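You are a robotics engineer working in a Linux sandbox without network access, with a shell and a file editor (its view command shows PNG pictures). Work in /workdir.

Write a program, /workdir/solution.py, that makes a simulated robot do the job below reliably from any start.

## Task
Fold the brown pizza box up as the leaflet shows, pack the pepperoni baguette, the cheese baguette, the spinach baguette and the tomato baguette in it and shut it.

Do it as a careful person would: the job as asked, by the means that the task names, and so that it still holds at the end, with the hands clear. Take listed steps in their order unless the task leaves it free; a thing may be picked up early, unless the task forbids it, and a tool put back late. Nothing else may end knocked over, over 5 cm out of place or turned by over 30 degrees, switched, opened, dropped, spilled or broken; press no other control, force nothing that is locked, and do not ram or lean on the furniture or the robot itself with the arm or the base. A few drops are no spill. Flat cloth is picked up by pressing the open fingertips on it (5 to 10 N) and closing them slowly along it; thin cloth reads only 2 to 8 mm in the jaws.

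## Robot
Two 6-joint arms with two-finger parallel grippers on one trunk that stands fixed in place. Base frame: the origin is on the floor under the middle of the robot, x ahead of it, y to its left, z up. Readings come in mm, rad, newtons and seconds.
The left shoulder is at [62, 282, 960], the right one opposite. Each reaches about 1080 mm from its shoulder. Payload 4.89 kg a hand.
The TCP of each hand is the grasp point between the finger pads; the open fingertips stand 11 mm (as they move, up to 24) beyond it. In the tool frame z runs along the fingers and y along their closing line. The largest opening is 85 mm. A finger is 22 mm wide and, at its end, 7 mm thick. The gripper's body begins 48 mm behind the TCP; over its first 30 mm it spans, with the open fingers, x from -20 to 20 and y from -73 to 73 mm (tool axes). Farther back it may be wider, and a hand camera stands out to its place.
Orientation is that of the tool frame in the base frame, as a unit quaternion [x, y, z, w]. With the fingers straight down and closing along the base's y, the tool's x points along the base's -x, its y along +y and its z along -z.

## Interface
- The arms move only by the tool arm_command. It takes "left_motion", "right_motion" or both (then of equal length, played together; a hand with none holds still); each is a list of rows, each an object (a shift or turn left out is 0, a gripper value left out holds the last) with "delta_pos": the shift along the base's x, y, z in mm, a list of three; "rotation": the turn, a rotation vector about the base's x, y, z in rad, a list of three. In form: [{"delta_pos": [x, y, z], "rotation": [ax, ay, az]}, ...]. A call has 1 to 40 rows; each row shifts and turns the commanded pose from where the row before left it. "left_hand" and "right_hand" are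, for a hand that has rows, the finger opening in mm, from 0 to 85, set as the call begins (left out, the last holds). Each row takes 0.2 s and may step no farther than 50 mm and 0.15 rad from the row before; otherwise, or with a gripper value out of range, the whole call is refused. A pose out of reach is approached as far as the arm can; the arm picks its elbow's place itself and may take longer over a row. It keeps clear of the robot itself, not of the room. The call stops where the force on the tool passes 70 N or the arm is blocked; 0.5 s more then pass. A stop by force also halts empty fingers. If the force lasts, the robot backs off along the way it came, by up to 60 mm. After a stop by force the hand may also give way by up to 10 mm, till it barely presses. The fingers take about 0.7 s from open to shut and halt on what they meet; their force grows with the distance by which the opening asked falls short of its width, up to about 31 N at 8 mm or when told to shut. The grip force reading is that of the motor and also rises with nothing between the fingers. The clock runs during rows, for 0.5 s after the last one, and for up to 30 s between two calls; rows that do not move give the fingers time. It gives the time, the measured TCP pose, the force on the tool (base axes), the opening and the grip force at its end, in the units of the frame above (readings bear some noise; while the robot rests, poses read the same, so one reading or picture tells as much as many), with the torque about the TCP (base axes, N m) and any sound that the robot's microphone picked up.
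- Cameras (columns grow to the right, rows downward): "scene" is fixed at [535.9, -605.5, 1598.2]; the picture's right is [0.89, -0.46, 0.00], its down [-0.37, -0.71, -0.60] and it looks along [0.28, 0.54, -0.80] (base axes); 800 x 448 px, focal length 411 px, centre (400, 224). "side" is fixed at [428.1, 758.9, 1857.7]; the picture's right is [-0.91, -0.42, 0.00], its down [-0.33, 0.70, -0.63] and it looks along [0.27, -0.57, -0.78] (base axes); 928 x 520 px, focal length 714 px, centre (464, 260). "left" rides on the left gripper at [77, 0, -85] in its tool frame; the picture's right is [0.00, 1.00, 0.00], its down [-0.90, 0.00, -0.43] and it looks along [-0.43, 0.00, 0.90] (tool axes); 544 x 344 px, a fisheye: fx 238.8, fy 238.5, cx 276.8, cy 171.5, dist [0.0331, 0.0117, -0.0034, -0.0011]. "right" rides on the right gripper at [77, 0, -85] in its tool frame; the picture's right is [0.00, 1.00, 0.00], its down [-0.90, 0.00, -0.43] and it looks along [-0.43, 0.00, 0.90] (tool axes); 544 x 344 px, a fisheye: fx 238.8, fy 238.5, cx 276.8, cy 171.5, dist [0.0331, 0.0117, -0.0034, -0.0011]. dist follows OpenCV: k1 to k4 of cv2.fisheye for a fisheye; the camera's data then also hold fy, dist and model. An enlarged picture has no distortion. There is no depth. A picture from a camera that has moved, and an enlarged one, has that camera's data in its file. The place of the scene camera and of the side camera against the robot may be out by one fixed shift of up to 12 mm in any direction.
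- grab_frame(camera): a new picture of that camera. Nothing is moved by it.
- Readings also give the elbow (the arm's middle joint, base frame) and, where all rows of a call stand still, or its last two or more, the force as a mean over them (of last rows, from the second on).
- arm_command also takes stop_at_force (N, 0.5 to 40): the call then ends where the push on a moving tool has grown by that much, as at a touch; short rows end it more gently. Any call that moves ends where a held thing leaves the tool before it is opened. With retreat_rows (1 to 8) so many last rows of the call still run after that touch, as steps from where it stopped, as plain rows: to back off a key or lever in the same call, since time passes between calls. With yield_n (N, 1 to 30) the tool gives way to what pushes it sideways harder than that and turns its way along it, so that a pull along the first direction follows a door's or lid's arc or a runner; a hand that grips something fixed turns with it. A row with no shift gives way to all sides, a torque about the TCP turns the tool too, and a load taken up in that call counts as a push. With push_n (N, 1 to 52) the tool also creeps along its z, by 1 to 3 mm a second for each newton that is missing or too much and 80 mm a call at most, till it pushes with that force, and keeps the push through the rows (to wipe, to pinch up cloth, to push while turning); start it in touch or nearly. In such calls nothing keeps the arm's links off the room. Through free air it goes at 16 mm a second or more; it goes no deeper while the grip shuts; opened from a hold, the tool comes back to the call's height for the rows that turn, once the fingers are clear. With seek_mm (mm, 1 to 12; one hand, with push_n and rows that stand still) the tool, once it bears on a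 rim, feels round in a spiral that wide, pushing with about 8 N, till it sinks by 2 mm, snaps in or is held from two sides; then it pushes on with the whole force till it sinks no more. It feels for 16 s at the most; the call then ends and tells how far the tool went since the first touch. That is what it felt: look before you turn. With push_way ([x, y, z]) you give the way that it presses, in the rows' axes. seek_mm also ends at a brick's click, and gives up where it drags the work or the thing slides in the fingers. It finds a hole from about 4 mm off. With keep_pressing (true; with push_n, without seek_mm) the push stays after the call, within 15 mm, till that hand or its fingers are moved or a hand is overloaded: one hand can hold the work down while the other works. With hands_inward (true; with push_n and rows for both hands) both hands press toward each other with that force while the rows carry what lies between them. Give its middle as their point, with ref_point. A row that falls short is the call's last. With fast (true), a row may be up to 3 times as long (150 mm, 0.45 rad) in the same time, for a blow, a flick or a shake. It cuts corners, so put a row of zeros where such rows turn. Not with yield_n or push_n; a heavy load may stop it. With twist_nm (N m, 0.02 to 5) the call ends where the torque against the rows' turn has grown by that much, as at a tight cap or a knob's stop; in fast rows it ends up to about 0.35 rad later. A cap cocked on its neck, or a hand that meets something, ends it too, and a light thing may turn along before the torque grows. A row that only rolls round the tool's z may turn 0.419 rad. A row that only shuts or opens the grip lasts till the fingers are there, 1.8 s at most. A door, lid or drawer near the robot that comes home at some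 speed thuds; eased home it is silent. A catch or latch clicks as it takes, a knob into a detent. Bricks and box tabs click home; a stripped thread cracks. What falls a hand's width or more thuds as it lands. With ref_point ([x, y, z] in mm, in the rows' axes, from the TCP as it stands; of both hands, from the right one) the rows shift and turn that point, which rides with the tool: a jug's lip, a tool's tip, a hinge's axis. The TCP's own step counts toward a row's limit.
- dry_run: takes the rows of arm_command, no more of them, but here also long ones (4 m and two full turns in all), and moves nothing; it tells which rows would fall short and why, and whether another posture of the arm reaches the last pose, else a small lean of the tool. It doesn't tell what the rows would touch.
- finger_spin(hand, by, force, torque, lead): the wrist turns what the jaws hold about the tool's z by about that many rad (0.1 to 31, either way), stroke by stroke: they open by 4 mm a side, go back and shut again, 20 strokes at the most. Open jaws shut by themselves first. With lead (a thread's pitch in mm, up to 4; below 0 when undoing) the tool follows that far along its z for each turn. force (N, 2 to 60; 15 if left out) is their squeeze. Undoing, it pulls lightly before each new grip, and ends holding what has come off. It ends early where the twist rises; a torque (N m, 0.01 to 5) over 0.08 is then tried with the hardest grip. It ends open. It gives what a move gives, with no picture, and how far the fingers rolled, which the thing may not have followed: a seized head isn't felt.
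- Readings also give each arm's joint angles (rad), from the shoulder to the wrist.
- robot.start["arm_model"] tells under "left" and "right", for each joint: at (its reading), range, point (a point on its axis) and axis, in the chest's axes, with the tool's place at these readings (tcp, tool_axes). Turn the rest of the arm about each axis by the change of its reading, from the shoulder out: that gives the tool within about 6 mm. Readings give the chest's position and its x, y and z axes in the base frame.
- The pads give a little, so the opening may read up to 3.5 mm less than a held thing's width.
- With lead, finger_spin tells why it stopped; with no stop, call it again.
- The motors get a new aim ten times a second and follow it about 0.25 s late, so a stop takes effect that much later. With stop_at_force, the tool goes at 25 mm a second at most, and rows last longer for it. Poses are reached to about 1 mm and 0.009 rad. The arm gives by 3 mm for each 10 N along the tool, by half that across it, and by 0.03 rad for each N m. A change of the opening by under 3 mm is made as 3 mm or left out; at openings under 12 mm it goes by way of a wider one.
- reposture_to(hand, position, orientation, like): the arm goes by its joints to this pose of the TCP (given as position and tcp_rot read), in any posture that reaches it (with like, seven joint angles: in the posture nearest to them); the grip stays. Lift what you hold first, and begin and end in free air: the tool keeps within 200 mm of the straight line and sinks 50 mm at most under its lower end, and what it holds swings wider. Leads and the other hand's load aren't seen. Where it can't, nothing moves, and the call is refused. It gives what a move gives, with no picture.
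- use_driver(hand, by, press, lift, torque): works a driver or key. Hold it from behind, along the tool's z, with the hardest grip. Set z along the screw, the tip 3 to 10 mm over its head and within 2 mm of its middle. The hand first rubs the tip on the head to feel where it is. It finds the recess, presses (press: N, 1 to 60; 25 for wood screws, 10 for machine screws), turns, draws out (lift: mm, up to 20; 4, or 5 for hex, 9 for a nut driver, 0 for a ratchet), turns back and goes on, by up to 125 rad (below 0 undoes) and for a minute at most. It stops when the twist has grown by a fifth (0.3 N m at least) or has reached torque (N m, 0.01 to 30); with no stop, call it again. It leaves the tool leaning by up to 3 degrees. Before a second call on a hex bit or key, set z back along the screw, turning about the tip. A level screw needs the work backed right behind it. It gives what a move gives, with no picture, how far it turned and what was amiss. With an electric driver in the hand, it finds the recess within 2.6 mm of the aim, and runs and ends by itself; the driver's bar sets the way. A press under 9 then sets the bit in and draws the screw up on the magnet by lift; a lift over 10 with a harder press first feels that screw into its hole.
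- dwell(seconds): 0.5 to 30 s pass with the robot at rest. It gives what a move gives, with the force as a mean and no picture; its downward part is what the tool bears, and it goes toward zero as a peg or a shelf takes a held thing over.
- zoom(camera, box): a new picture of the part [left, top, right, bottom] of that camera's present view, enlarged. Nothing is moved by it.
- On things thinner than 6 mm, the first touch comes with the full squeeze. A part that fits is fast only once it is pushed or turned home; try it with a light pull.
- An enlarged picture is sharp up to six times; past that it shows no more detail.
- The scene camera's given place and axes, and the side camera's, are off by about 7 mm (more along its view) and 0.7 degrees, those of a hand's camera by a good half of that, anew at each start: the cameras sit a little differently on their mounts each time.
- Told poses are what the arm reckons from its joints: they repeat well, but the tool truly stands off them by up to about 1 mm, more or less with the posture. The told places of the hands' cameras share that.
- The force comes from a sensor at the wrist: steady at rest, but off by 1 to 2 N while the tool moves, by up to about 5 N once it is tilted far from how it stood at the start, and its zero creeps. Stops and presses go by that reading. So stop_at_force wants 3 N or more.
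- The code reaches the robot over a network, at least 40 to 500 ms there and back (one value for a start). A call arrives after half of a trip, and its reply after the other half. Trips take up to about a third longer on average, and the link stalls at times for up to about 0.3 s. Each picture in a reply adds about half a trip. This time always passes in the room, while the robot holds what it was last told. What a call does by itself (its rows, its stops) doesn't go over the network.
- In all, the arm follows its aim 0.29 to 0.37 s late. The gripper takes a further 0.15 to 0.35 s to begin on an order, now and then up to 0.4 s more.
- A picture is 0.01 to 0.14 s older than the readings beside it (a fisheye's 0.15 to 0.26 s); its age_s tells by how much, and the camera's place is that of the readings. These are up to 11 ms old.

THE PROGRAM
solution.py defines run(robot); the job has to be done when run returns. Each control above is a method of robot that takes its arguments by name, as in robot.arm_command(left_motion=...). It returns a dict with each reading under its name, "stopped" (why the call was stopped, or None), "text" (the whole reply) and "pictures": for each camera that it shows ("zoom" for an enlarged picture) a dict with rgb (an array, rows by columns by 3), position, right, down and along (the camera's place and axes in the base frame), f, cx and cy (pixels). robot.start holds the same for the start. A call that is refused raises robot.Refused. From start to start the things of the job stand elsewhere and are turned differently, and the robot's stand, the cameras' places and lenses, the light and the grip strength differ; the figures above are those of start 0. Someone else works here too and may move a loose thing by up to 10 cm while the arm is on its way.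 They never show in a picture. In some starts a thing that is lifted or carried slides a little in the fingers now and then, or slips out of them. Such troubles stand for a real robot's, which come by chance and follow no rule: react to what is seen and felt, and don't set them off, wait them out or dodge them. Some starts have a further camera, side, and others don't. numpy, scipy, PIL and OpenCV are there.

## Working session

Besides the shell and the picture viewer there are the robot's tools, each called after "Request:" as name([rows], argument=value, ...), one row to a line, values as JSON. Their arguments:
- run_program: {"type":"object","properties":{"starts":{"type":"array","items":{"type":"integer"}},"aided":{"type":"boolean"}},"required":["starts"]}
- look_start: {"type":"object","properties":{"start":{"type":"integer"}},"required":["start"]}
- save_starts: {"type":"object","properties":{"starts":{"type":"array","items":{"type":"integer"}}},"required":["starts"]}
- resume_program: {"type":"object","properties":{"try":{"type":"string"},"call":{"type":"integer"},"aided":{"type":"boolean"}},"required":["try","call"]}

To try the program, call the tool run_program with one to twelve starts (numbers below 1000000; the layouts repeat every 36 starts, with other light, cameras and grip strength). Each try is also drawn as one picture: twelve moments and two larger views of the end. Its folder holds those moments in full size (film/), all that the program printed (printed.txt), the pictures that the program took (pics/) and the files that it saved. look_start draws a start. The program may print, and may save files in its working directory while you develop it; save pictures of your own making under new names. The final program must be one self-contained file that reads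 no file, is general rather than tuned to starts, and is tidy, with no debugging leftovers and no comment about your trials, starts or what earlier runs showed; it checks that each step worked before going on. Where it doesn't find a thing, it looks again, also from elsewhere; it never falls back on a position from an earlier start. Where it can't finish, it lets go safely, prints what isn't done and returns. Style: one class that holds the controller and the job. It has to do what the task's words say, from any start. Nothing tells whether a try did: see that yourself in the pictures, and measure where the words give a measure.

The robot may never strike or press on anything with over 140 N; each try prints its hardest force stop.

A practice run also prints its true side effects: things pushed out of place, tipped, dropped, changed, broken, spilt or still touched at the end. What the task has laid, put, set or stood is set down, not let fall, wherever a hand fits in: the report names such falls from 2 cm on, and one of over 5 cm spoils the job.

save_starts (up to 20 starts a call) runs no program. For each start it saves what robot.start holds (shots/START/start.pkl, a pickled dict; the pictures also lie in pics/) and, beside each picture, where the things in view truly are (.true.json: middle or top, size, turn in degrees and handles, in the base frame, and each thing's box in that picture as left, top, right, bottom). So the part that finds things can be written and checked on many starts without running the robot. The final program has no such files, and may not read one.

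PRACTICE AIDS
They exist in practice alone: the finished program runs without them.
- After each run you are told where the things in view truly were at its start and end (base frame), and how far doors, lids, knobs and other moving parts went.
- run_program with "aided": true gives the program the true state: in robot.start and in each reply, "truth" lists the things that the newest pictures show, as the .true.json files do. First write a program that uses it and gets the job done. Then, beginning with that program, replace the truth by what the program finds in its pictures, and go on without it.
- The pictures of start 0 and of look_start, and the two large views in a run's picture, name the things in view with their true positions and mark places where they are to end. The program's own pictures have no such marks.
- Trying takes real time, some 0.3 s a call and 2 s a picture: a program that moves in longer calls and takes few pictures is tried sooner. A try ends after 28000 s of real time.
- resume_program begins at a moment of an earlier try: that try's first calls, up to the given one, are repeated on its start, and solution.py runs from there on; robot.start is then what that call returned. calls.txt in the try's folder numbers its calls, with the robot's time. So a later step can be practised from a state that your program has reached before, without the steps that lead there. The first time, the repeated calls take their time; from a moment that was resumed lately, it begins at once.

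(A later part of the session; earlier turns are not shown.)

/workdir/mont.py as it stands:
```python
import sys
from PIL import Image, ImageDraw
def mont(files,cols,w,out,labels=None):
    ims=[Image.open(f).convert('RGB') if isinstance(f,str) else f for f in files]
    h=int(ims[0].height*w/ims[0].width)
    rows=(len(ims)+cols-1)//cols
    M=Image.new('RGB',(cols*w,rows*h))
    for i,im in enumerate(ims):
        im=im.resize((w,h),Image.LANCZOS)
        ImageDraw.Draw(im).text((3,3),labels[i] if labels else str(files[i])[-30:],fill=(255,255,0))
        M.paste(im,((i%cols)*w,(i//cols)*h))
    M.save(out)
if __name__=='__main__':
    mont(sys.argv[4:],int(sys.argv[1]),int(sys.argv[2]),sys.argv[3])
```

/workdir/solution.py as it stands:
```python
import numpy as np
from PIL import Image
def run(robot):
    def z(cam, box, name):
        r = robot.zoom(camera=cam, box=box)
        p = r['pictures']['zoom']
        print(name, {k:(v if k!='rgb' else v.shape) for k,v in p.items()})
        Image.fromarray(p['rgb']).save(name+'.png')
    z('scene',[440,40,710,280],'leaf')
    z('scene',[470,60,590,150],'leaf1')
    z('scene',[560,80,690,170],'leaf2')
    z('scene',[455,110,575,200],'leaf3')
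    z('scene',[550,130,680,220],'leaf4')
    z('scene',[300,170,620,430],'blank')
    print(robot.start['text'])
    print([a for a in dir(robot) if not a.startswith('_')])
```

Request:
run_program(starts=[13], aided=true)

```text
start 13: the program ran to its end; ended at 2 s after 6 calls; force stops 0; side effects: none; picture: runs/003_start13/film.png
truly, at the start (base frame, mm): brown pizza box middle [770.0, -134.0, 741.0], turned 170.0 degrees; pepperoni baguette middle [653.0, 269.0, 757.0], turned -115.0 degrees; brown pizza box inside top [769.0, -135.0, 743.0], turned 170.0 degrees; cheese baguette middle [724.0, 233.0, 757.0], turned -120.0 degrees; spinach baguette middle [796.0, 197.0, 757.0], turned -116.0 degrees; tomato baguette middle [867.0, 160.0, 757.0], turned -118.0 degrees; brown pizza box right side middle [626.0, -108.0, 741.0], turned to 0.0 degrees (shut 90.0, open 0.0); brown pizza box right back ear middle [607.0, -219.0, 741.0], turned to 0.0 degrees (shut 90.0, open 0.0); brown pizza box back wall middle [750.0, -245.0, 741.0], turned to -0.0 degrees (shut 90.0, open 0.0); brown pizza box right front ear middle [646.0, 2.0, 741.0], turned to -0.0 degrees (shut 90.0, open 0.0); brown pizza box right lid wing middle [598.0, -332.0, 741.0], turned to 0.0 degrees (shut 90.0, open 0.0); brown pizza box front wall middle [789.0, -22.0, 741.0], turned to -0.0 degrees (shut 90.0, open 0.0); brown pizza box lid middle [731.0, -352.0, 741.0], turned to 0.0 degrees (shut 90.0, open 0.0); brown pizza box wall top middle [795.0, 7.0, 741.0], turned to -0.0 degrees (shut 90.0, open 0.0); brown pizza box inner wall middle [800.0, 36.0, 741.0], turned to -0.0 degrees (shut 90.0, open 0.0); brown pizza box left side middle [913.0, -159.0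, 741.0], turned to 0.0 degrees (shut 90.0, open 0.0)
truly, at the end (base frame, mm): brown pizza box middle [770.0, -134.0, 741.0], turned 170.0 degrees; pepperoni baguette middle [653.0, 269.0, 757.0], turned -115.0 degrees; brown pizza box inside top [769.0, -135.0, 743.0], turned 170.0 degrees; cheese baguette middle [724.0, 233.0, 757.0], turned -120.0 degrees; spinach baguette middle [796.0, 197.0, 757.0], turned -116.0 degrees; tomato baguette middle [867.0, 160.0, 757.0], turned -118.0 degrees; brown pizza box right side middle [626.0, -108.0, 741.0], turned to 0.0 degrees (shut 90.0, open 0.0); brown pizza box right back ear middle [607.0, -219.0, 741.0], turned to 0.0 degrees (shut 90.0, open 0.0); brown pizza box back wall middle [750.0, -245.0, 741.0], turned to -0.0 degrees (shut 90.0, open 0.0); brown pizza box right front ear middle [646.0, 2.0, 741.0], turned to -0.0 degrees (shut 90.0, open 0.0); brown pizza box right lid wing middle [598.0, -332.0, 741.0], turned to 0.0 degrees (shut 90.0, open 0.0); brown pizza box front wall middle [789.0, -22.0, 741.0], turned to -0.0 degrees (shut 90.0, open 0.0); brown pizza box lid middle [731.0, -352.0, 741.0], turned to 0.0 degrees (shut 90.0, open 0.0); brown pizza box wall top middle [795.0, 7.0, 741.0], turned to -0.0 degrees (shut 90.0, open 0.0); brown pizza box inner wall middle [800.0, 36.0, 741.0], turned to -0.0 degrees (shut 90.0, open 0.0); brown pizza box left side middle [913.0, -159.0, 741.0], turned to 0.0 degrees (shut 90.0, open 0.0)
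truly, parts that move: brown pizza box right side turns from 90 (shut) to 0 (open) degrees: 0 at the start, 0 to 0 on the way, 0 at the end; brown pizza box right back ear turns from 90 (shut) to 0 (open) degrees: 0 at the start, 0 to 0 on the way, 0 at the end; brown pizza box back wall turns from 90 (shut) to 0 (open) degrees: -0 at the start, -0 to -0 on the way, -0 at the end; brown pizza box right front ear turns from 90 (shut) to 0 (open) degrees: -0 at the start, -0 to -0 on the way, -0 at the end; brown pizza box right lid wing turns from 90 (shut) to 0 (open) degrees: 0 at the start, 0 to 0 on the way, 0 at the end; brown pizza box front wall turns from 90 (shut) to 0 (open) degrees: -0 at the start, -0 to -0 on the way, -0 at the end; brown pizza box lid turns from 90 (shut) to 0 (open) degrees: 0 at the start, 0 to 0 on the way, 0 at the end; brown pizza box wall top turns from 90 (shut) to 0 (open) degrees: -0 at the start, -0 to -0 on the way, -0 at the end
leaf {'position': array([ 224.8, -700.8, 1344.7]), 'right': array([ 0.7741, -0.6331,  0.    ]), 'down': array([-0.3638, -0.4448, -0.8184]), 'along': array([ 0.5181,  0.6335, -0.5746]), 'f': 942.2, 'cx': 73.3, 'cy': 343.5, 'age_s': 0.048, 'rgb': (448, 800, 3)}
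leaf1 {'position': array([ 224.8, -700.8, 1344.7]), 'right': array([ 0.7741, -0.6331,  0.    ]), 'down': array([-0.3638, -0.4448, -0.8184]), 'along': array([ 0.5181,  0.6335, -0.5746]), 'f': 2512.4, 'cx': -247.1, 'cy': 816.4, 'age_s': 0.036, 'rgb': (448, 800, 3)}
leaf2 {'position': array([ 224.8, -700.8, 1344.7]), 'right': array([ 0.7741, -0.6331,  0.    ]), 'down': array([-0.3638, -0.4448, -0.8184]), 'along': array([ 0.5181,  0.6335, -0.5746]), 'f': 2512.4, 'cx': -720.0, 'cy': 716.8, 'age_s': 0.043, 'rgb': (448, 800, 3)}
leaf3 {'position': array([ 224.8, -700.8, 1344.7]), 'right': array([ 0.7741, -0.6331,  0.    ]), 'down': array([-0.3638, -0.4448, -0.8184]), 'along': array([ 0.5181,  0.6335, -0.5746]), 'f': 2512.4, 'cx': -172.4, 'cy': 567.5, 'age_s': 0.04, 'rgb': (448, 800, 3)}
leaf4 {'position': array([ 224.8, -700.8, 1344.7]), 'right': array([ 0.7741, -0.6331,  0.    ]), 'down': array([-0.3638, -0.4448, -0.8184]), 'along': array([ 0.5181,  0.6335, -0.5746]), 'f': 2512.4, 'cx': -670.2, 'cy': 467.9, 'age_s': 0.021, 'rgb': (448, 800, 3)}
blank {'position': array([ 224.8, -700.8, 1344.7]), 'right': array([ 0.7741, -0.6331,  0.    ]), 'down': array([-0.3638, -0.4448, -0.8184]), 'along': array([ 0.5181,  0.6335, -0.5746]), 'f': 869.7, 'cx': 296.6, 'cy': 93.0, 'age_s': 0.032, 'rgb': (448, 800, 3)}
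t: 0.0
left_position: [534.2, 332.0, 1070.9]
left_tcp_rot: [-0.001, 1.0, 0.0, 0.0]
left_force: [0.0, 0.0, 0.0]
left_ft_torque: [0.0, 0.0, 0.0]
left_opening: 85.2
left_finger_force: 0.0
left_joint angles: [-0.098, -0.052, 0.0, 1.806, 1.756, 1.571, -0.096]
left_elbow: [38.9, 411.0, 1384.1]
right_position: [634.5, -162.0, 1042.5]
right_tcp_rot: [0.0, 1.0, 0.0, 0.0]
right_force: [0.0, 0.0, 0.0]
right_ft_torque: [0.0, 0.0, 0.0]
right_opening: 85.2
right_finger_force: 0.1
right_joint angles: [0.208, 0.314, 0.0, 1.461, 1.777, 1.571, 0.208]
right_elbow: [187.0, -386.0, 1364.0]
chest position: [-0.1, -0.1, 960.0]
chest axes: [[1.0, 0.0, 0.0], [0.0, 1.0, 0.0], [0.0, 0.0, 1.0]]
['Refused', 'start']
```

```bash
cd /workdir; ls -R runs/003_start13; cat runs/003_start13/calls.txt; cd runs/003_start13; python3 ../../mont.py 2 800 ../../v/a.png $(find . -name 'leaf[1-4].png'|sort)
```

```text
runs/003_start13:
blank.png
calls.txt
film
film.png
leaf.png
leaf1.png
leaf2.png
leaf3.png
leaf4.png
pics
printed.txt
solution.py

runs/003_start13/film:
00_0s.png
01_0s.png
02_0s.png
03_0s.png
04_0s.png
05_0s.png
06_2s.png
07_2s.png
08_2s.png
09_2s.png
10_2s.png
11_2s.png

runs/003_start13/pics:
000_left.json
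000_left.png
000_right.json
000_right.png
000_scene.json
000_scene.png
000_side.json
000_side.png
001_zoom.json
001_zoom.png
002_zoom.json
002_zoom.png
003_zoom.json
003_zoom.png
004_zoom.json
004_zoom.png
005_zoom.json
005_zoom.png
006_zoom.json
006_zoom.png
1 0.1 s zoom
2 0.4 s zoom
3 0.8 s zoom
4 1.1 s zoom
5 1.5 s zoom
6 1.8 s zoom
```

View /workdir/v/a.png

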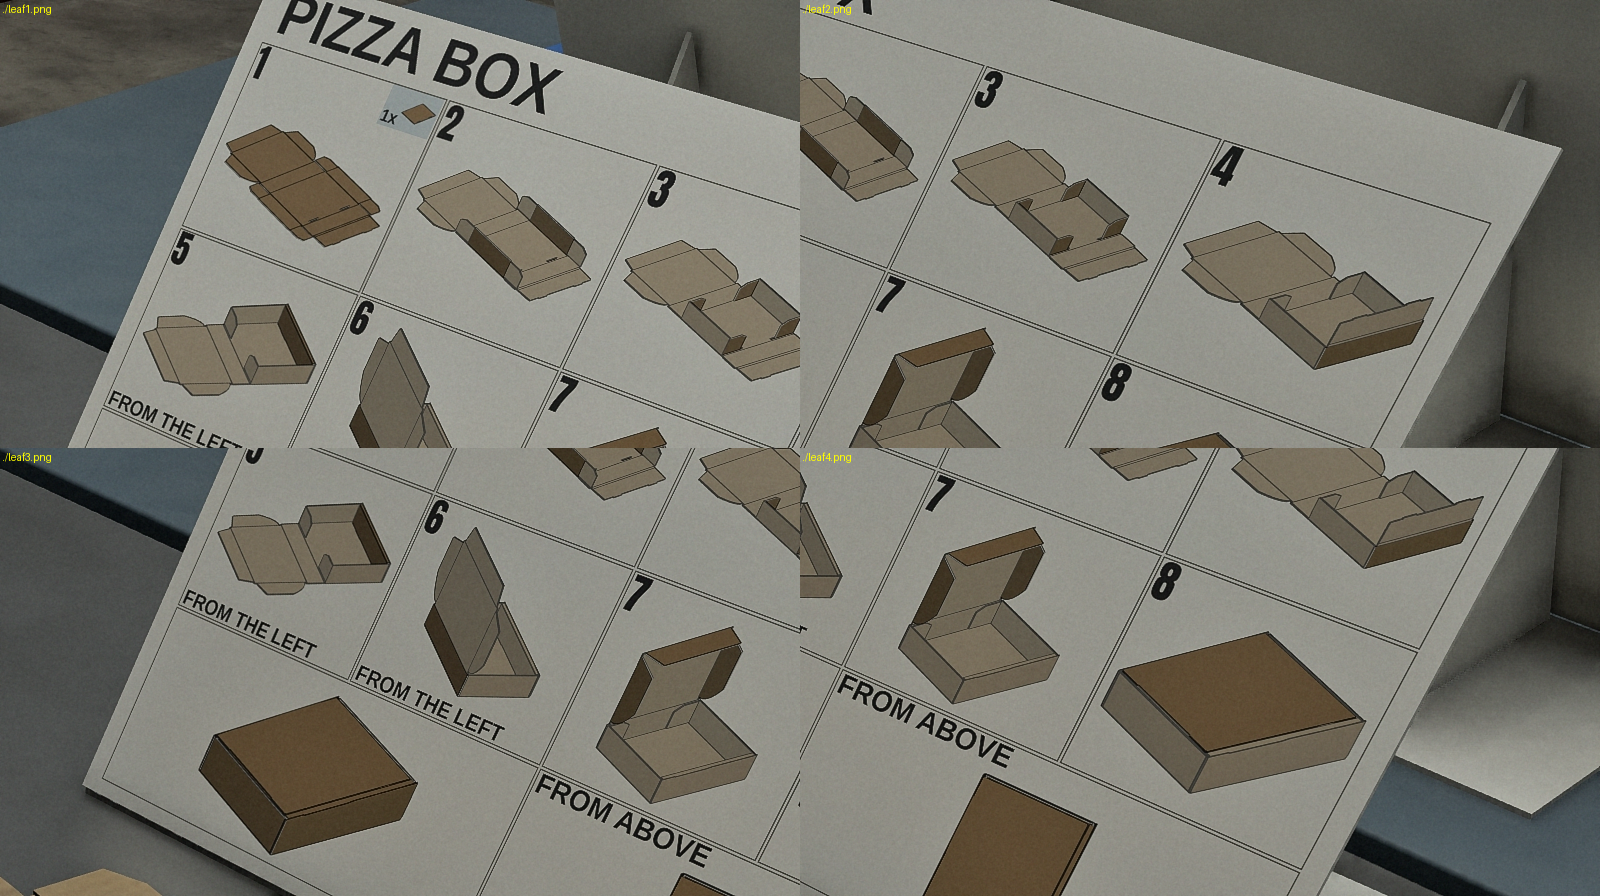

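```bash
cd /workdir; cat > geo.py <<'E'
import json,glob,pickle,numpy as np,collections
D=collections.defaultdict(lambda:collections.defaultdict(list))
for s in range(36):
    T={}
    for f in glob.glob(f'shots/{s}/pics/*.true.json'):
        for t in json.load(open(f))['things']: T[t['name']]=t
    b=T['brown pizza box']
    # refine yaw
    pts=[t for n,t in T.items() if 'pivot' in t]
    lid=T.get('brown pizza box lid'); iw=T.get('brown pizza box inner wall')
    if not lid or not iw: continue
    v=np.array(iw['centre'])-lid['centre']; v=v/np.linalg.norm(v)
    ey=v; ex=np.array([v[1],-v[0],0]); R=np.array([ex,ey,[0,0,1]])
    c=np.array(b['centre']); c[2]=740
    for n,t in T.items():
        if 'pizza' not in n: continue
        for k in ['centre','pivot','top']:
            if k in t: D[n][k].append(R@(np.array(t[k])-c))
        if 'axis' in t: D[n]['axis'].append(R@np.array(t['axis'])); D[n]['so'].append(t['shut_open'])
        if 'handles' in t: D[n]['h'].append(R@(np.array(t['handles'][0])-c))
np.set_printoptions(precision=1,suppress=True)
for n,d in D.items():
    print(n[16:],len(d['centre']),{k:str(np.mean(v,0)) for k,v in d.items() if len(v)})
E
python3 geo.py
```

```text
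 16 {'centre': '[0. 0. 1.]'}
inside 0 {'top': '[-0.  -1.7  3. ]'}
right side 16 {'centre': '[-145.6   -0.1    1. ]', 'pivot': '[-119.    -0.3    1. ]', 'axis': '[-0.  1.  0.]', 'so': '[90.  0.]'}
right back ear 16 {'centre': '[-145.6 -112.5    1. ]', 'pivot': '[-146.3  -83.3    1. ]', 'axis': '[-1. -0.  0.]', 'so': '[90.  0.]', 'h': '[-141.2 -135.3    1. ]'}
right front ear 16 {'centre': '[-145.6  112.5    1. ]', 'pivot': '[-146.2   83.1    1. ]', 'axis': '[1. 0. 0.]', 'so': '[90.  0.]', 'h': '[-141.3  135.     1. ]'}
right lid wing 16 {'centre': '[-135.2 -224.8    1. ]', 'pivot': '[-114.6 -221.3    1. ]', 'axis': '[-0.  1.  0.]', 'so': '[90.  0.]', 'h': '[-151.5 -237.2    1. ]'}
back wall 16 {'centre': '[  -0.  -113.4    1. ]', 'pivot': '[ -0.  -86.6   1. ]', 'axis': '[-1. -0.  0.]', 'so': '[90.  0.]'}
front wall 16 {'centre': '[ -0.1 113.2   1. ]', 'pivot': '[ 0.1 86.5  1. ]', 'axis': '[1. 0. 0.]', 'so': '[90.  0.]'}
inner wall 16 {'centre': '[ -0.  172.5   1. ]', 'pivot': '[ -0.1 146.2   1. ]', 'axis': '[1. 0. 0.]', 'so': '[90.  0.]', 'h': '[ -0.  190.7   1. ]'}
wall top 16 {'centre': '[ -0. 143.   1.]', 'pivot': '[ -0.2 139.5   1. ]', 'axis': '[1. 0. 0.]', 'so': '[90.  0.]'}
lid 16 {'centre': '[  -0.  -221.5    1. ]', 'pivot': '[   0.1 -139.7    1. ]', 'axis': '[-1. -0.  0.]', 'so': '[90.  0.]'}
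left side 2 {'centre': '[145.1   0.1   1. ]', 'pivot': '[118.9   0.4   1. ]', 'axis': '[ 0. -1.  0.]', 'so': '[90.  0.]'}
```

View /workdir/runs/003_start13/blank.png

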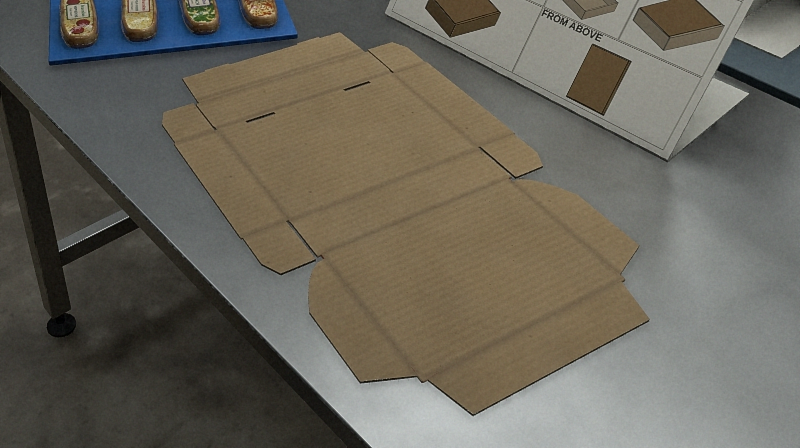

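```bash
cd /workdir; python3 -c "
import importlib
for m in ['mujoco','scipy','cv2','PIL','matplotlib','numba','sklearn','skimage','torch']:
    try: print(m, importlib.import_module(m).__version__)
    except Exception as e: print(m,'no')
"; which gcc cc
cat > lib0.py <<'E'
import numpy as np, json
from PIL import Image
from scipy.spatial.transform import Rotation as Rot
np.set_printoptions(precision=1,suppress=True,linewidth=200)
A=lambda *v: np.array(v,float)
def unit(v): v=np.asarray(v,float); return v/np.linalg.norm(v)
def frame(z,y):
    z=unit(z); y=np.asarray(y,float); y=unit(y-z*(y@z)); return np.column_stack([np.cross(y,z),y,z])
def rx(d): return Rot.from_euler('x',d,degrees=True).as_matrix()
def ry(d): return Rot.from_euler('y',d,degrees=True).as_matrix()
def rz(d): return Rot.from_euler('z',d,degrees=True).as_matrix()
DOWN=frame([0,0,-1],[0,1,0])
class Dev:
    def __init__(s,robot):
        s.r=robot; s.last=robot.start; s.cmd={}; s.n=0
        for h in ('left','right'): s.sync(h)
        s.truth={}
        s.note(robot.start)
    def note(s,r):
        for t in r.get('truth') or []:
            if isinstance(t,dict): s.truth[t['name'].replace('brown pizza box ','')]=t
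    def sync(s,h): s.cmd[h]=s.meas(h)
    def meas(s,h): return np.array(s.last[h+'_position'],float), Rot.from_quat(s.last[h+'_tcp_rot']).as_matrix()
    def rows(s,h,way,step=40,turn=0.13):
        p,R=s.cmd[h]; out=[]
        for q,Q in way:
            q=p if q is None else np.asarray(q,float); Q=R if Q is None else Q
            rv=Rot.from_matrix(Q@R.T).as_rotvec(); d=q-p
            n=max(1,int(np.ceil(max(np.linalg.norm(d)/step,np.linalg.norm(rv)/turn))))
            out+=[{'delta_pos':(d/n).tolist(),'rotation':(rv/n).tolist()}]*n
            p,R=q,Q
        return out,(p,R)
    def go(s,left=None,right=None,step=40,turn=0.13,lh=None,rh=None,tag='',**kw):
        rows={}
        for h,w in (('left',left),('right',right)):
            if w is not None: rows[h],s.cmd[h]=s.rows(h,w,step,turn)
        n=max(len(v) for v in rows.values())
        for h in rows: rows[h]=rows[h]+[{'delta_pos':[0,0,0]}]*(n-len(rows[h]))
        for i in range(0,n,40):
            a={h+'_motion':v[i:i+40] for h,v in rows.items()}
            if lh is not None: a['left_hand']=lh
            if rh is not None: a['right_hand']=rh
            r=s.r.arm_command(**a,**kw); s.last=r; s.note(r); s.n+=1
            if r['stopped']:
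                break
        msg=f"[{s.n}] {tag} t={r['t']}"
        for h in rows:
            p,R=s.meas(h)
            msg+=f" {h[0]} p={p} e={p-s.cmd[h][0]} F={np.array(r[h+'_force'])} o={r[h+'_opening']}"
            if r['stopped'] or 'push_n' in kw or 'yield_n' in kw: s.sync(h)
        print(msg, r['stopped'] or '', list(r.get('pictures',{})))
        return r
    def pic(s,cam,name=None,box=None):
        r=s.r.zoom(camera=cam,box=[int(b) for b in box]) if box is not None else s.r.grab_frame(camera=cam)
        s.note(r); s.n+=1
        p=r['pictures']['zoom' if box is not None else cam]
        if name:
            Image.fromarray(p['rgb']).save(name+'.png')
            json.dump({k:(v.tolist() if hasattr(v,'tolist') else v) for k,v in p.items() if k!='rgb'},open(name+'.json','w'))
        return p
    def zoomat(s,cam,P,half,name):
        c=s.cams[cam]; d=np.asarray(P,float)-c['position']; z=d@c['along']
        u=c['cx']+c['f']*(d@c['right'])/z; v=c['cy']+c['f']*(d@c['down'])/z; w=half*c['f']/z
        H,W=c['rgb'].shape[:2]
        return s.pic(cam,name,[max(0,u-w*1.3),max(0,v-w),min(W,u+w*1.3),min(H,v+w)])
    def ang(s):
        print('   ang',{k:t['now'] for k,t in s.truth.items() if 'now' in t}, s.truth.get('brown pizza box',{}).get('centre'), s.truth.get('brown pizza box',{}).get('yaw'))
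E
cat > e1.py <<'E'
def run(robot):
    d=Dev(robot); d.cams=robot.start['pictures']
    print(robot.start.keys()); print(type(robot.start['truth']), str(robot.start['truth'])[:300])
    Rl=ry(25.6)@DOWN
    r=d.go(right=[(A(700,-200,1040),Rl)],left=[(A(500,350,1100),None)])
    print(r['text']); print(r.keys())
    p=d.pic('right','top')
    for i,b in enumerate([[120,60,280,170],[120,160,280,280],[260,60,420,170],[260,160,420,280]]):
        d.pic('right',f'top{i}',b)
    d.go(right=[(A(700,-300,900),ry(0)@DOWN)],rh=85)
    d.go(right=[(None,rz(62)@DOWN)],rh=85)
    d.zoomat('scene',A(700,-300,960),130,'g85')
    d.go(right=[(None,None)]*5,rh=46)
    d.zoomat('scene',A(700,-300,960),130,'g46')
    d.go(right=[(None,None)]*5,rh=0)
    d.zoomat('scene',A(700,-300,960),130,'g0')
    d.go(right=[(A(700,-520,800),DOWN)])
    r=d.go(right=[(A(700,-520,740),DOWN)],stop_at_force=4,step=5)
    print(r['text'])
    d.go(right=[(None,None)]*3)
    d.go(right=[(A(700,-520,900),DOWN)])
E
cat lib0.py e1.py > solution.py
```

```text
mujoco 3.10.0
scipy 1.16.1
cv2 4.12.0
PIL 12.3.0
matplotlib no
numba no
sklearn no
skimage no
torch nowhich: no gcc in (/usr/local/sbin:/usr/local/bin:/usr/sbin:/usr/bin:/sbin:/bin)
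which: no cc in (/usr/local/sbin:/usr/local/bin:/usr/sbin:/usr/bin:/sbin:/bin)
```

Request:
run_program(starts=[0], aided=true)

```text
start 0: the program ran to its end; ended at 25 s after 17 calls; force stops 0; side effects: none; picture: runs/004_start0/film.png
truly, at the start (base frame, mm): brown pizza box middle [746.0, -124.0, 741.0], turned -177.0 degrees; pepperoni baguette middle [954.0, 356.0, 757.0], turned 130.0 degrees; brown pizza box inside top [746.0, -125.0, 743.0], turned -177.0 degrees; cheese baguette middle [891.0, 306.0, 757.0], turned 125.0 degrees; spinach baguette middle [829.0, 257.0, 757.0], turned 129.0 degrees; tomato baguette middle [766.0, 207.0, 757.0], turned 127.0 degrees; brown pizza box right side middle [601.0, -131.0, 741.0], turned to 0.0 degrees (shut 90.0, open 0.0); brown pizza box right back ear middle [606.0, -243.0, 741.0], turned to 0.0 degrees (shut 90.0, open 0.0); brown pizza box right front ear middle [595.0, -18.0, 741.0], turned to -0.0 degrees (shut 90.0, open 0.0); brown pizza box right lid wing middle [622.0, -355.0, 741.0], turned to 0.0 degrees (shut 90.0, open 0.0); brown pizza box back wall middle [752.0, -237.0, 741.0], turned to -0.0 degrees (shut 90.0, open 0.0); brown pizza box front wall middle [741.0, -11.0, 741.0], turned to -0.0 degrees (shut 90.0, open 0.0); brown pizza box inner wall middle [738.0, 49.0, 741.0], turned to -0.0 degrees (shut 90.0, open 0.0); brown pizza box wall top middle [739.0, 19.0, 741.0], turned to -0.0 degrees (shut 90.0, open 0.0); baguette board middle [860.0, 281.0, 744.0], turned 128.0 degrees; brown pizza box lid middle [757.0, -345.0, 741.0], turned to 0.0 degrees (shut 90.0, open 0.0)
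truly, at the end (base frame, mm): brown pizza box middle [746.0, -124.0, 741.0], turned -177.0 degrees; pepperoni baguette middle [954.0, 356.0, 757.0], turned 130.0 degrees; brown pizza box inside top [746.0, -125.0, 743.0], turned -177.0 degrees; cheese baguette middle [891.0, 306.0, 757.0], turned 125.0 degrees; spinach baguette middle [829.0, 257.0, 757.0], turned 129.0 degrees; tomato baguette middle [766.0, 207.0, 757.0], turned 127.0 degrees; brown pizza box lid flap middle [762.0, -448.0, 741.0], turned to 0.0 degrees (shut 90.0, open 0.0); brown pizza box right lid wing middle [622.0, -355.0, 741.0], turned to 0.0 degrees (shut 90.0, open 0.0); brown pizza box lid middle [757.0, -345.0, 741.0], turned to 0.0 degrees (shut 90.0, open 0.0); brown pizza box left lid wing middle [892.0, -341.0, 741.0], turned to 0.0 degrees (shut 90.0, open 0.0); brown pizza box back wall middle [752.0, -237.0, 741.0], turned to -0.0 degrees (shut 90.0, open 0.0); brown pizza box right back ear middle [606.0, -243.0, 741.0], turned to 0.0 degrees (shut 90.0, open 0.0); brown pizza box left back ear middle [897.0, -229.0, 741.0], turned to 0.0 degrees (shut 90.0, open 0.0); brown pizza box right side middle [601.0, -131.0, 741.0], turned to 0.0 degrees (shut 90.0, open 0.0)
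truly, parts that move: brown pizza box right side turns from 90 (shut) to 0 (open) degrees: 0 at the start, 0 to 0 on the way, 0 at the end; brown pizza box right back ear turns from 90 (shut) to 0 (open) degrees: 0 at the start, 0 to 0 on the way, 0 at the end; brown pizza box right front ear turns from 90 (shut) to 0 (open) degrees: -0 at the start, -0 to -0 on the way, -0 at the end; brown pizza box right lid wing turns from 90 (shut) to 0 (open) degrees: 0 at the start, 0 to 0 on the way, 0 at the end; brown pizza box back wall turns from 90 (shut) to 0 (open) degrees: -0 at the start, -0 to -0 on the way, -0 at the end; brown pizza box front wall turns from 90 (shut) to 0 (open) degrees: -0 at the start, -0 to -0 on the way, -0 at the end; brown pizza box inner wall turns from 90 (shut) to 0 (open) degrees: -0 at the start, -0 to -0 on the way, -0 at the end; brown pizza box wall top turns from 90 (shut) to 0 (open) degrees: -0 at the start, -0 to -0 on the way, -0 at the end
]
left joints allow a turn about the tool's z of: [2.793, -3.142]
right joints allow a turn about the tool's z of: [2.967, -3.142]
chest position: [-0.2, 0.2, 959.8]
chest axes: [[1.0, 0.0001, 0.0001], [-0.0001, 1.0, -0.0002], [-0.0001, 0.0002, 1.0]]
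dict_keys(['stopped', 'text', 't', 'left_position', 'left_tcp_rot', 'left_force', 'left_ft_torque', 'left_opening', 'left_finger_force', 'left_joint angles', 'left_elbow', 'right_position', 'right_tcp_rot', 'right_force', 'right_ft_torque', 'right_opening', 'right_finger_force', 'right_joint angles', 'right_elbow', "left joints allow a turn about the tool's z of", "right joints allow a turn about the tool's z of", 'chest position', 'chest axes', 'truth', 'pictures'])
[7]  t=6.7 r p=[ 699.7 -299.1  900.6] e=[-0.3  0.9  0.6] F=[0.2 0.7 0.2] o=85.1  []
[8]  t=9.4 r p=[ 699.6 -299.5  899.8] e=[-0.4  0.5 -0.2] F=[-0.3  0.3 -0.6] o=85.1  []
[10]  t=12.5 r p=[ 699.6 -299.5  899.8] e=[-0.4  0.5 -0.2] F=[-0.5  0.4 -0.7] o=46.5  []
[12]  t=15.7 r p=[ 699.6 -299.5  899.8] e=[-0.4  0.5 -0.2] F=[-0.5  0.4 -0.3] o=0.0  []
[14]  t=19.1 r p=[ 699.9 -519.6  800.4] e=[-0.1  0.4  0.4] F=[ 0.   1.2 -0.2] o=0.0  []
[15]  t=21.7 r p=[ 699.6 -519.1  764.5] e=[-0.4  0.9 24.5] F=[-0.2  1.4  0.6] o=0.0 stopped in row 9 (right hand): the force on the tool changed by as much as was asked; the commanded pose now lies on the row's line, as far along as the tool got []
t: 21.7
left_position: [499.9, 349.9, 1100.1]
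left_tcp_rot: [0.0, 1.0, 0.0, 0.0]
left_force: [0.0, 0.0, -0.3]
left_ft_torque: [-0.01, 0.0, -0.02]
left_opening: 85.1
left_finger_force: 0.0
left_joint angles: [-0.148, -0.155, 0.0, 1.822, 1.669, 1.571, -0.147]
left_elbow: [-4.1, 402.9, 1380.2]
right_position: [699.6, -519.1, 764.5]
right_tcp_rot: [0.001, 1.0, 0.001, -0.001]
right_force: [-0.2, 1.4, 0.6]
right_ft_torque: [-0.16, -0.05, 0.02]
right_opening: 0.0
right_finger_force: 19.0
right_joint angles: [-0.363, 0.674, 0.0, 1.714, 2.386, 1.571, -0.361]
right_elbow: [310.0, -507.0, 1292.1]
right joints allow a turn about the tool's z of: [3.316, -2.618]
chest position: [-0.1, 0.0, 959.8]
chest axes: [[1.0, 0.0, 0.0], [0.0, 1.0, 0.0], [0.0, 0.0, 1.0]]
stopped in row 9 (right hand): the force on the tool changed by as much as was asked; the commanded pose now lies on the row's line, as far along as the tool got
[16]  t=23.2 r p=[ 699.7 -519.1  764.5] e=[0.1 0.  0. ] F=[-0.5  1.3  0.3] o=0.0  []
[17]  t=24.9 r p=[ 700.4 -520.   899.5] e=[ 0.4  0.  -0.5] F=[-0.3  0.4 -0.5] o=0.0  []
```

```bash
cd /workdir; R=runs/004_start0; python3 mont.py 3 600 v/a.png $R/g85.png $R/g46.png $R/g0.png $R/top.png $R/top0.png $R/top3.png
cat > rect.py <<'E'
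import numpy as np, json, cv2
def load(n):
    c=json.load(open(n+'.json')); c={k:(np.array(v) if isinstance(v,list) else v) for k,v in c.items()}
    c['rgb']=cv2.imread(n+'.png')[:,:,::-1].copy(); return c
def project(c,P):
    d=np.asarray(P,float)-c['position']; x,y,z=d@c['right'],d@c['down'],d@c['along']
    if c.get('model')=='fisheye':
        r=np.hypot(x,y)+1e-9; t=np.arctan2(r,z); k=c['dist']; td=t*(1+k[0]*t**2+k[1]*t**4+k[2]*t**6+k[3]*t**8)
        return np.stack([c['cx']+c['f']*td*x/r,c['cy']+c['fy']*td*y/r],-1)
    return np.stack([c['cx']+c['f']*x/z,c['cy']+c['f']*y/z],-1)
def rectify(c,o,yaw,xr,yr,s,z):
    X,Y=np.meshgrid(np.arange(xr[0],xr[1],1/s),np.arange(yr[1],yr[0],-1/s))
    a=np.radians(yaw); P=np.stack([o[0]+X*np.cos(a)-Y*np.sin(a),o[1]+X*np.sin(a)+Y*np.cos(a),0*X+z],-1)
    uv=(project(c,P)-0.5).astype(np.float32)
    return cv2.remap(c['rgb'],uv[...,0],uv[...,1],cv2.INTER_LINEAR)
E
python3 -c "
from rect import *
R='$R/'
M=None
for n in ['top','top0','top1','top2','top3']:
    c=load(R+n); im=rectify(c,(746,-124),3,(-190,190),(-370,220),2.5,743)
    if M is None: M=im
    else:
        m=cv2.erode((im.sum(2)>0).astype(np.uint8),np.ones((5,5)))>0; M[m]=im[m]
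for x in range(-180,190,20):
    u=int((x+190)*2.5); cv2.line(M,(u,0),(u,12),(255,0,0)); cv2.putText(M,str(x),(u-12,24),0,0.35,(255,0,0))
for y in range(-360,220,20):
    v=int((220-y)*2.5); cv2.line(M,(0,v),(12,v),(255,0,0)); cv2.putText(M,str(y),(14,v+4),0,0.35,(255,0,0))
cv2.imwrite('v/b.png',M[:,:,::-1])
"
```

```text
(no output)
```

View /workdir/v/a.png

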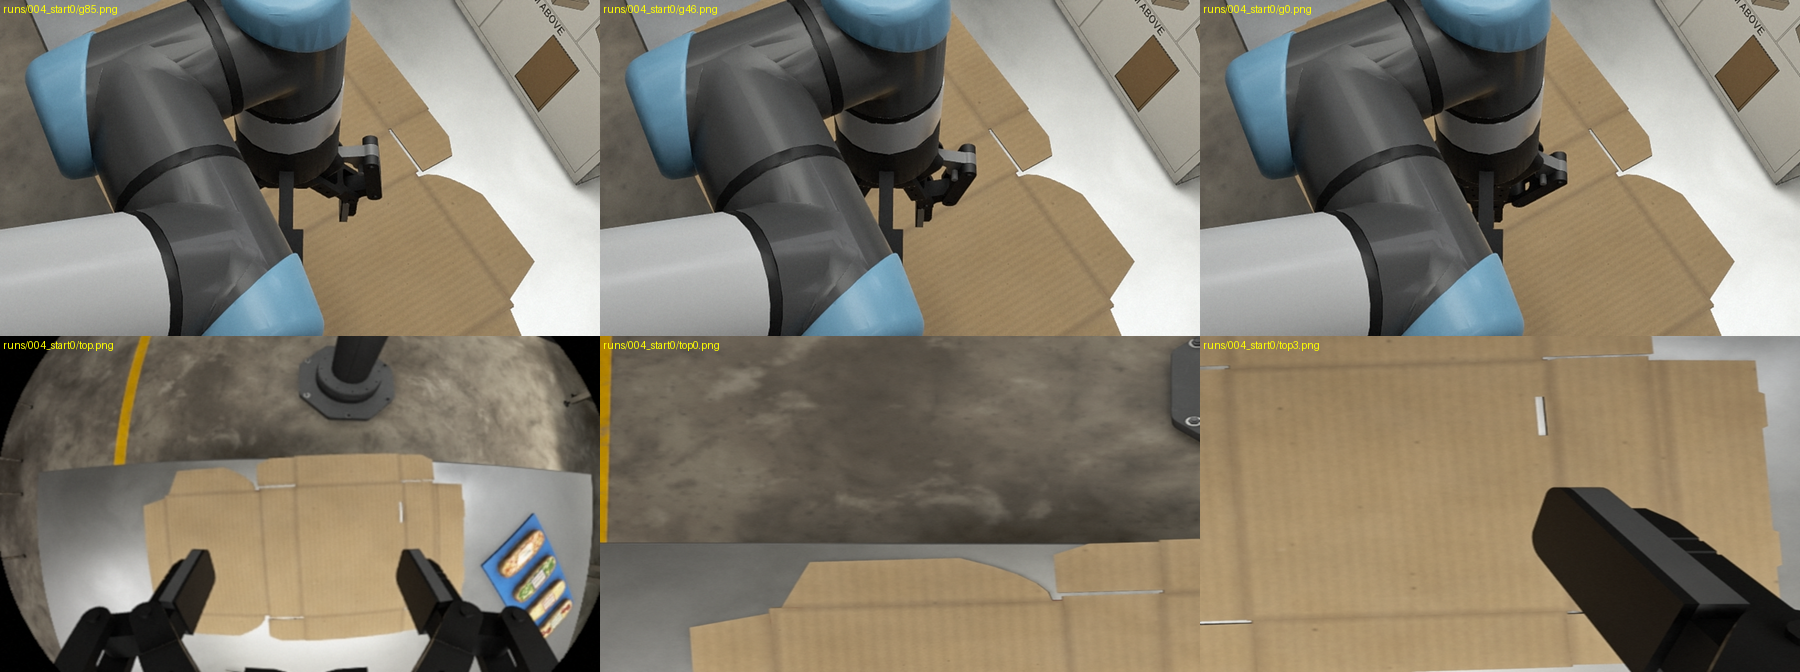

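View /workdir/v/b.png

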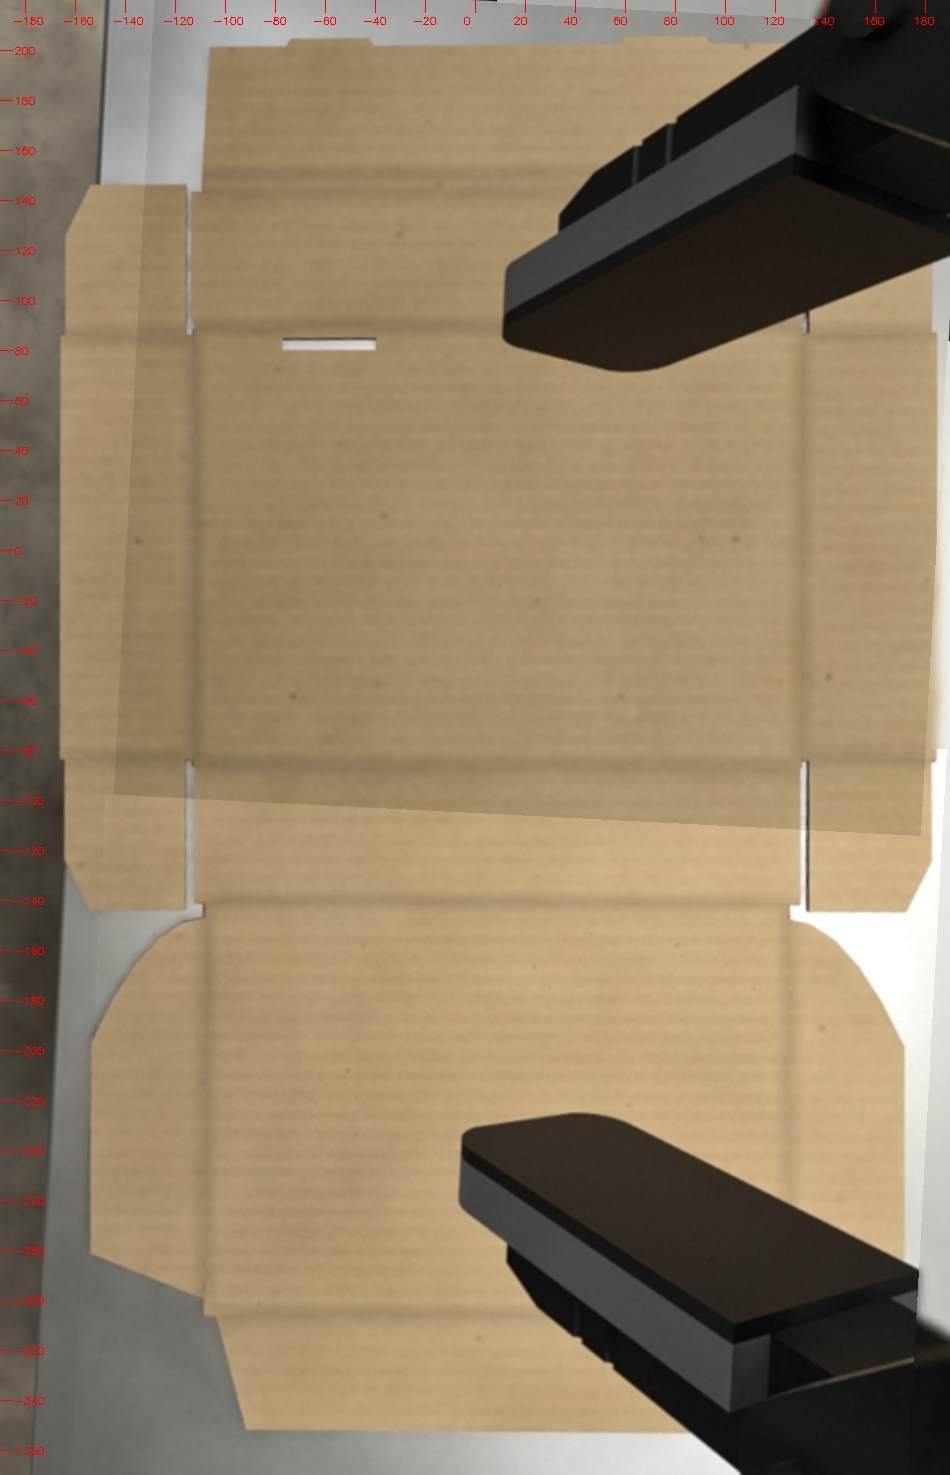

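```bash
cd /workdir; cat >> lib0.py <<'E'
    def boxframe(s):
        T=s.truth; b=T['brown pizza box']
        s.o=A(b['centre'][0],b['centre'][1],740); s.B=rz(b['yaw']+180)
    def W(s,p,R,off=(0,0,24.5)):
        """tool pose that puts tool point off at box point p"""
        Q=s.B@R
        return (s.o+s.B@np.asarray(p,float)-Q@np.asarray(off,float),Q)
    def at(s,h,off=(0,0,24.5)):
        p,R=s.meas(h); return s.B.T@(p+R@np.asarray(off,float)-s.o)
E
cat > e2.py <<'E'
def run(robot):
    d=Dev(robot); d.cams=robot.start['pictures']; d.boxframe(); W=d.W
    RL=rx(-30)@rz(-90)@DOWN
    F=(-11,0,24.5)
    d.go(left=[W((0,60,150),RL),W((0,60,20),RL)],right=[W((-180,-20,150),DOWN,F),W((-180,-20,10),DOWN,F)],lh=0,rh=0)
    d.go(left=[W((0,60,-5),RL)],stop_at_force=5,step=5)
    print(d.at('left'))
    d.go(left=[(None,None)]*5,push_n=20,push_way=[0,0,-1],keep_pressing=True)
    print(d.at('left'))
    d.go(right=[W((-180,-20,-5),DOWN,F)],stop_at_force=3,step=2)
    z0=d.at('right',F)[2]; print(d.at('right',F))
    d.go(right=[W((-180,-20,z0+0.6),DOWN,F)])
    d.go(right=[W((-165,-20,z0+0.6),DOWN,F)],stop_at_force=4,step=1)
    c=d.at('right',F); print(c)
    d.zoomat('scene',W((-150,0,20),DOWN)[0],100,'a0'); d.pic('right','r0'); d.ang()
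    def arc(a,pre=0.7):
        sl=20*np.clip((a-20)/50,0,1)
        return W((c[0]+53*(1-np.cos(np.radians(a)))+pre,-20,c[2]+53*np.sin(np.radians(a))-sl),DOWN,F)
    for a0,a1 in ((0,10),(10,20),(20,40),(40,60),(60,90)):
        d.go(right=[arc(a) for a in np.linspace(a0,a1,6)]+[(None,None)]*2,tag=f'arc{a1}')
        d.ang()
    d.pic('right','r1'); d.ang()
    for a in (90,110,130,150,170):
        if a>90:
            d.go(right=[W((-150,-20,35),DOWN,F),W((-125,-20,35),DOWN,F)]+[W((-119-35*np.cos(np.radians(b)),-20,3+35*np.sin(np.radians(b))),DOWN,F) for b in np.arange(90,a+1,10)]+[(None,None)]*2,step=10,tag=f'over{a}')
            d.ang()
            d.go(right=[W((-119-35*np.cos(np.radians(b)),-20,3+35*np.sin(np.radians(b))),DOWN,F) for b in np.arange(a,89,-10)],step=10)
        d.go(right=[W((-185,-20,35),DOWN,F)],step=10)
        d.pic('right',f'r{a}'); d.ang()
        robot.dwell(seconds=5)
        d.pic('right'); d.ang()
E
cat lib0.py e2.py > solution.py
```

```text
(no output)
```

Request:
run_program(starts=[5], aided=true)

```text
start 5: the program ran to its end; ended at 90 s after 42 calls; force stops 0; side effects: snack box is still touched; picture: runs/005_start5/film.png
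truly, at the start (base frame, mm): brown pizza box middle [811.0, -95.0, 741.0], turned -170.0 degrees; pepperoni baguette middle [969.0, 177.0, 757.0], turned 63.0 degrees; brown pizza box inside top [811.0, -96.0, 743.0], turned -170.0 degrees; cheese baguette middle [898.0, 215.0, 757.0], turned 58.0 degrees; spinach baguette middle [828.0, 253.0, 757.0], turned 62.0 degrees; tomato baguette middle [758.0, 292.0, 757.0], turned 60.0 degrees; brown pizza box right side middle [668.0, -120.0, 741.0], turned to 0.0 degrees (shut 90.0, open 0.0); brown pizza box right back ear middle [687.0, -231.0, 741.0], turned to 0.0 degrees (shut 90.0, open 0.0); brown pizza box right front ear middle [648.0, -9.0, 741.0], turned to -0.0 degrees (shut 90.0, open 0.0); baguette board middle [863.0, 234.0, 744.0], turned 61.0 degrees; brown pizza box right lid wing middle [716.0, -339.0, 741.0], turned to 0.0 degrees (shut 90.0, open 0.0); brown pizza box back wall middle [830.0, -206.0, 741.0], turned to -0.0 degrees (shut 90.0, open 0.0); brown pizza box inner wall middle [782.0, 75.0, 741.0], turned to -0.0 degrees (shut 90.0, open 0.0); brown pizza box front wall middle [792.0, 17.0, 741.0], turned to -0.0 degrees (shut 90.0, open 0.0); brown pizza box lid middle [849.0, -313.0, 741.0], turned to 0.0 degrees (shut 90.0, open 0.0); brown pizza box wall top middle [787.0, 46.0, 741.0], turned to -0.0 degrees (shut 90.0, open 0.0)
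truly, at the end (base frame, mm): brown pizza box middle [812.0, -95.0, 741.0], turned -170.0 degrees; pepperoni baguette middle [969.0, 177.0, 757.0], turned 63.0 degrees; brown pizza box inside top [812.0, -97.0, 743.0], turned -170.0 degrees; cheese baguette middle [898.0, 215.0, 757.0], turned 58.0 degrees; spinach baguette middle [828.0, 253.0, 757.0], turned 62.0 degrees; tomato baguette middle [758.0, 292.0, 757.0], turned 60.0 degrees; brown pizza box front wall middle [793.0, 17.0, 741.0], turned to 0.0 degrees (shut 90.0, open 0.0); brown pizza box wall top middle [788.0, 46.0, 741.0], turned to -0.0 degrees (shut 90.0, open 0.0); brown pizza box right side middle [668.0, -120.0, 742.0], turned to 0.9 degrees (shut 90.0, open 0.0); brown pizza box inner wall middle [783.0, 75.0, 741.0], turned to -0.0 degrees (shut 90.0, open 0.0); brown pizza box right back ear middle [688.0, -231.0, 742.0], turned to 0.0 degrees (shut 90.0, open 0.0); brown pizza box right front ear middle [649.0, -9.0, 742.0], turned to 0.0 degrees (shut 90.0, open 0.0); brown pizza box left front ear middle [936.0, 41.0, 741.0], turned to 0.0 degrees (shut 90.0, open 0.0); brown pizza box left side middle [956.0, -70.0, 741.0], turned to 0.0 degrees (shut 90.0, open 0.0); brown pizza box back wall middle [831.0, -206.0, 741.0], turned to -0.0 degrees (shut 90.0, open 0.0); brown pizza box right lid wing middle [717.0, -339.0, 742.0], turned to 0.0 degrees (shut 90.0, open 0.0)
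truly, parts that move: brown pizza box right side turns from 90 (shut) to 0 (open) degrees: 0 at the start, 0 to 0.9 on the way, 0.9 at the end; brown pizza box right back ear turns from 90 (shut) to 0 (open) degrees: 0 at the start, 0 to 0 on the way, 0 at the end; brown pizza box right front ear turns from 90 (shut) to 0 (open) degrees: -0 at the start, -0 to -0 on the way, 0 at the end; brown pizza box right lid wing turns from 90 (shut) to 0 (open) degrees: 0 at the start, 0 to 0 on the way, 0 at the end; brown pizza box back wall turns from 90 (shut) to 0 (open) degrees: -0 at the start, -0 to -0 on the way, -0 at the end; brown pizza box inner wall turns from 90 (shut) to 0 (open) degrees: -0 at the start, -0 to -0 on the way, -0 at the end; brown pizza box front wall turns from 90 (shut) to 0 (open) degrees: -0 at the start, -0 to -0 on the way, 0 at the end; brown pizza box lid turns from 90 (shut) to 0 (open) degrees: 0 at the start, 0 to 0 on the way, 0 at the end
id wing': 0.0, 'back wall': -0.0, 'inner wall': -0.0, 'front wall': 0.0, 'lid': 0.0, 'wall top': -0.0, 'left front ear': 0.0, 'left side': 0.0} [812.0, -95.0, 741.0] -170.0
   ang {'right side': 0.9, 'right back ear': 0.0, 'right front ear': 0.0, 'right lid wing': 0.0, 'back wall': -0.0, 'inner wall': -0.0, 'front wall': 0.0, 'lid': 0.0, 'wall top': -0.0, 'left front ear': 0.0, 'left side': 0.0} [812.0, -95.0, 741.0] -170.0
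[28] over150 t=64.5 r p=[ 715.4 -132.4  785.1] e=[-0.9 -0.4  0.1] F=[-0.1 -0.3  0.7] o=0.0  []
   ang {'right side': 0.9, 'right back ear': 0.0, 'right front ear': 0.0, 'right lid wing': 0.0, 'back wall': -0.0, 'inner wall': -0.0, 'front wall': 0.0, 'lid': 0.0, 'wall top': -0.0, 'left front ear': 0.0, 'left side': 0.0} [812.0, -95.0, 741.0] -170.0
[29]  t=66.8 r p=[ 686.1 -137.8  802.6] e=[-0.3 -0.5  0.1] F=[-0.1 -0.9  0.1] o=0.0  []
[30]  t=69.0 r p=[ 620.7 -149.   799.8] e=[-0.8 -0.3  0.3] F=[ 0.7 -0.8  0.7] o=0.0  []
   ang {'right side': 0.9, 'right back ear': 0.0, 'right front ear': 0.0, 'right lid wing': 0.0, 'back wall': -0.0, 'inner wall': -0.0, 'front wall': 0.0, 'lid': 0.0, 'wall top': -0.0, 'left front ear': 0.0, 'left side': 0.0} [812.0, -95.0, 741.0] -170.0
   ang {'right side': 0.9, 'right back ear': 0.0, 'right front ear': 0.0, 'right lid wing': 0.0, 'back wall': -0.0, 'inner wall': -0.0, 'front wall': 0.0, 'lid': 0.0, 'wall top': -0.0, 'left front ear': 0.0, 'left side': 0.0} [812.0, -95.0, 741.0] -170.0
[33] over170 t=79.3 r p=[ 719.4 -131.7  774.1] e=[-1.  -0.4  0.5] F=[ 0.2 -0.9  0.9] o=0.0  []
   ang {'right side': 0.9, 'right back ear': 0.0, 'right front ear': 0.0, 'right lid wing': 0.0, 'back wall': -0.0, 'inner wall': -0.0, 'front wall': 0.0, 'lid': 0.0, 'wall top': -0.0, 'left front ear': 0.0, 'left side': 0.0} [812.0, -95.0, 741.0] -170.0
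[34]  t=81.8 r p=[ 685.6 -137.9  802.8] e=[-0.8 -0.6  0.3] F=[ 0.3 -0.6  0. ] o=0.0  []
[35]  t=84.0 r p=[ 620.6 -149.1  800. ] e=[-0.9 -0.4  0.5] F=[ 0.5 -1.4 -0.4] o=0.0  []
   ang {'right side': 0.9, 'right back ear': 0.0, 'right front ear': 0.0, 'right lid wing': 0.0, 'back wall': -0.0, 'inner wall': -0.0, 'front wall': 0.0, 'lid': 0.0, 'wall top': -0.0, 'left front ear': 0.0, 'left side': 0.0} [812.0, -95.0, 741.0] -170.0
   ang {'right side': 0.9, 'right back ear': 0.0, 'right front ear': 0.0, 'right lid wing': 0.0, 'back wall': -0.0, 'inner wall': -0.0, 'front wall': 0.0, 'lid': 0.0, 'wall top': -0.0, 'left front ear': 0.0, 'left side': 0.0} [812.0, -95.0, 741.0] -170.0
```

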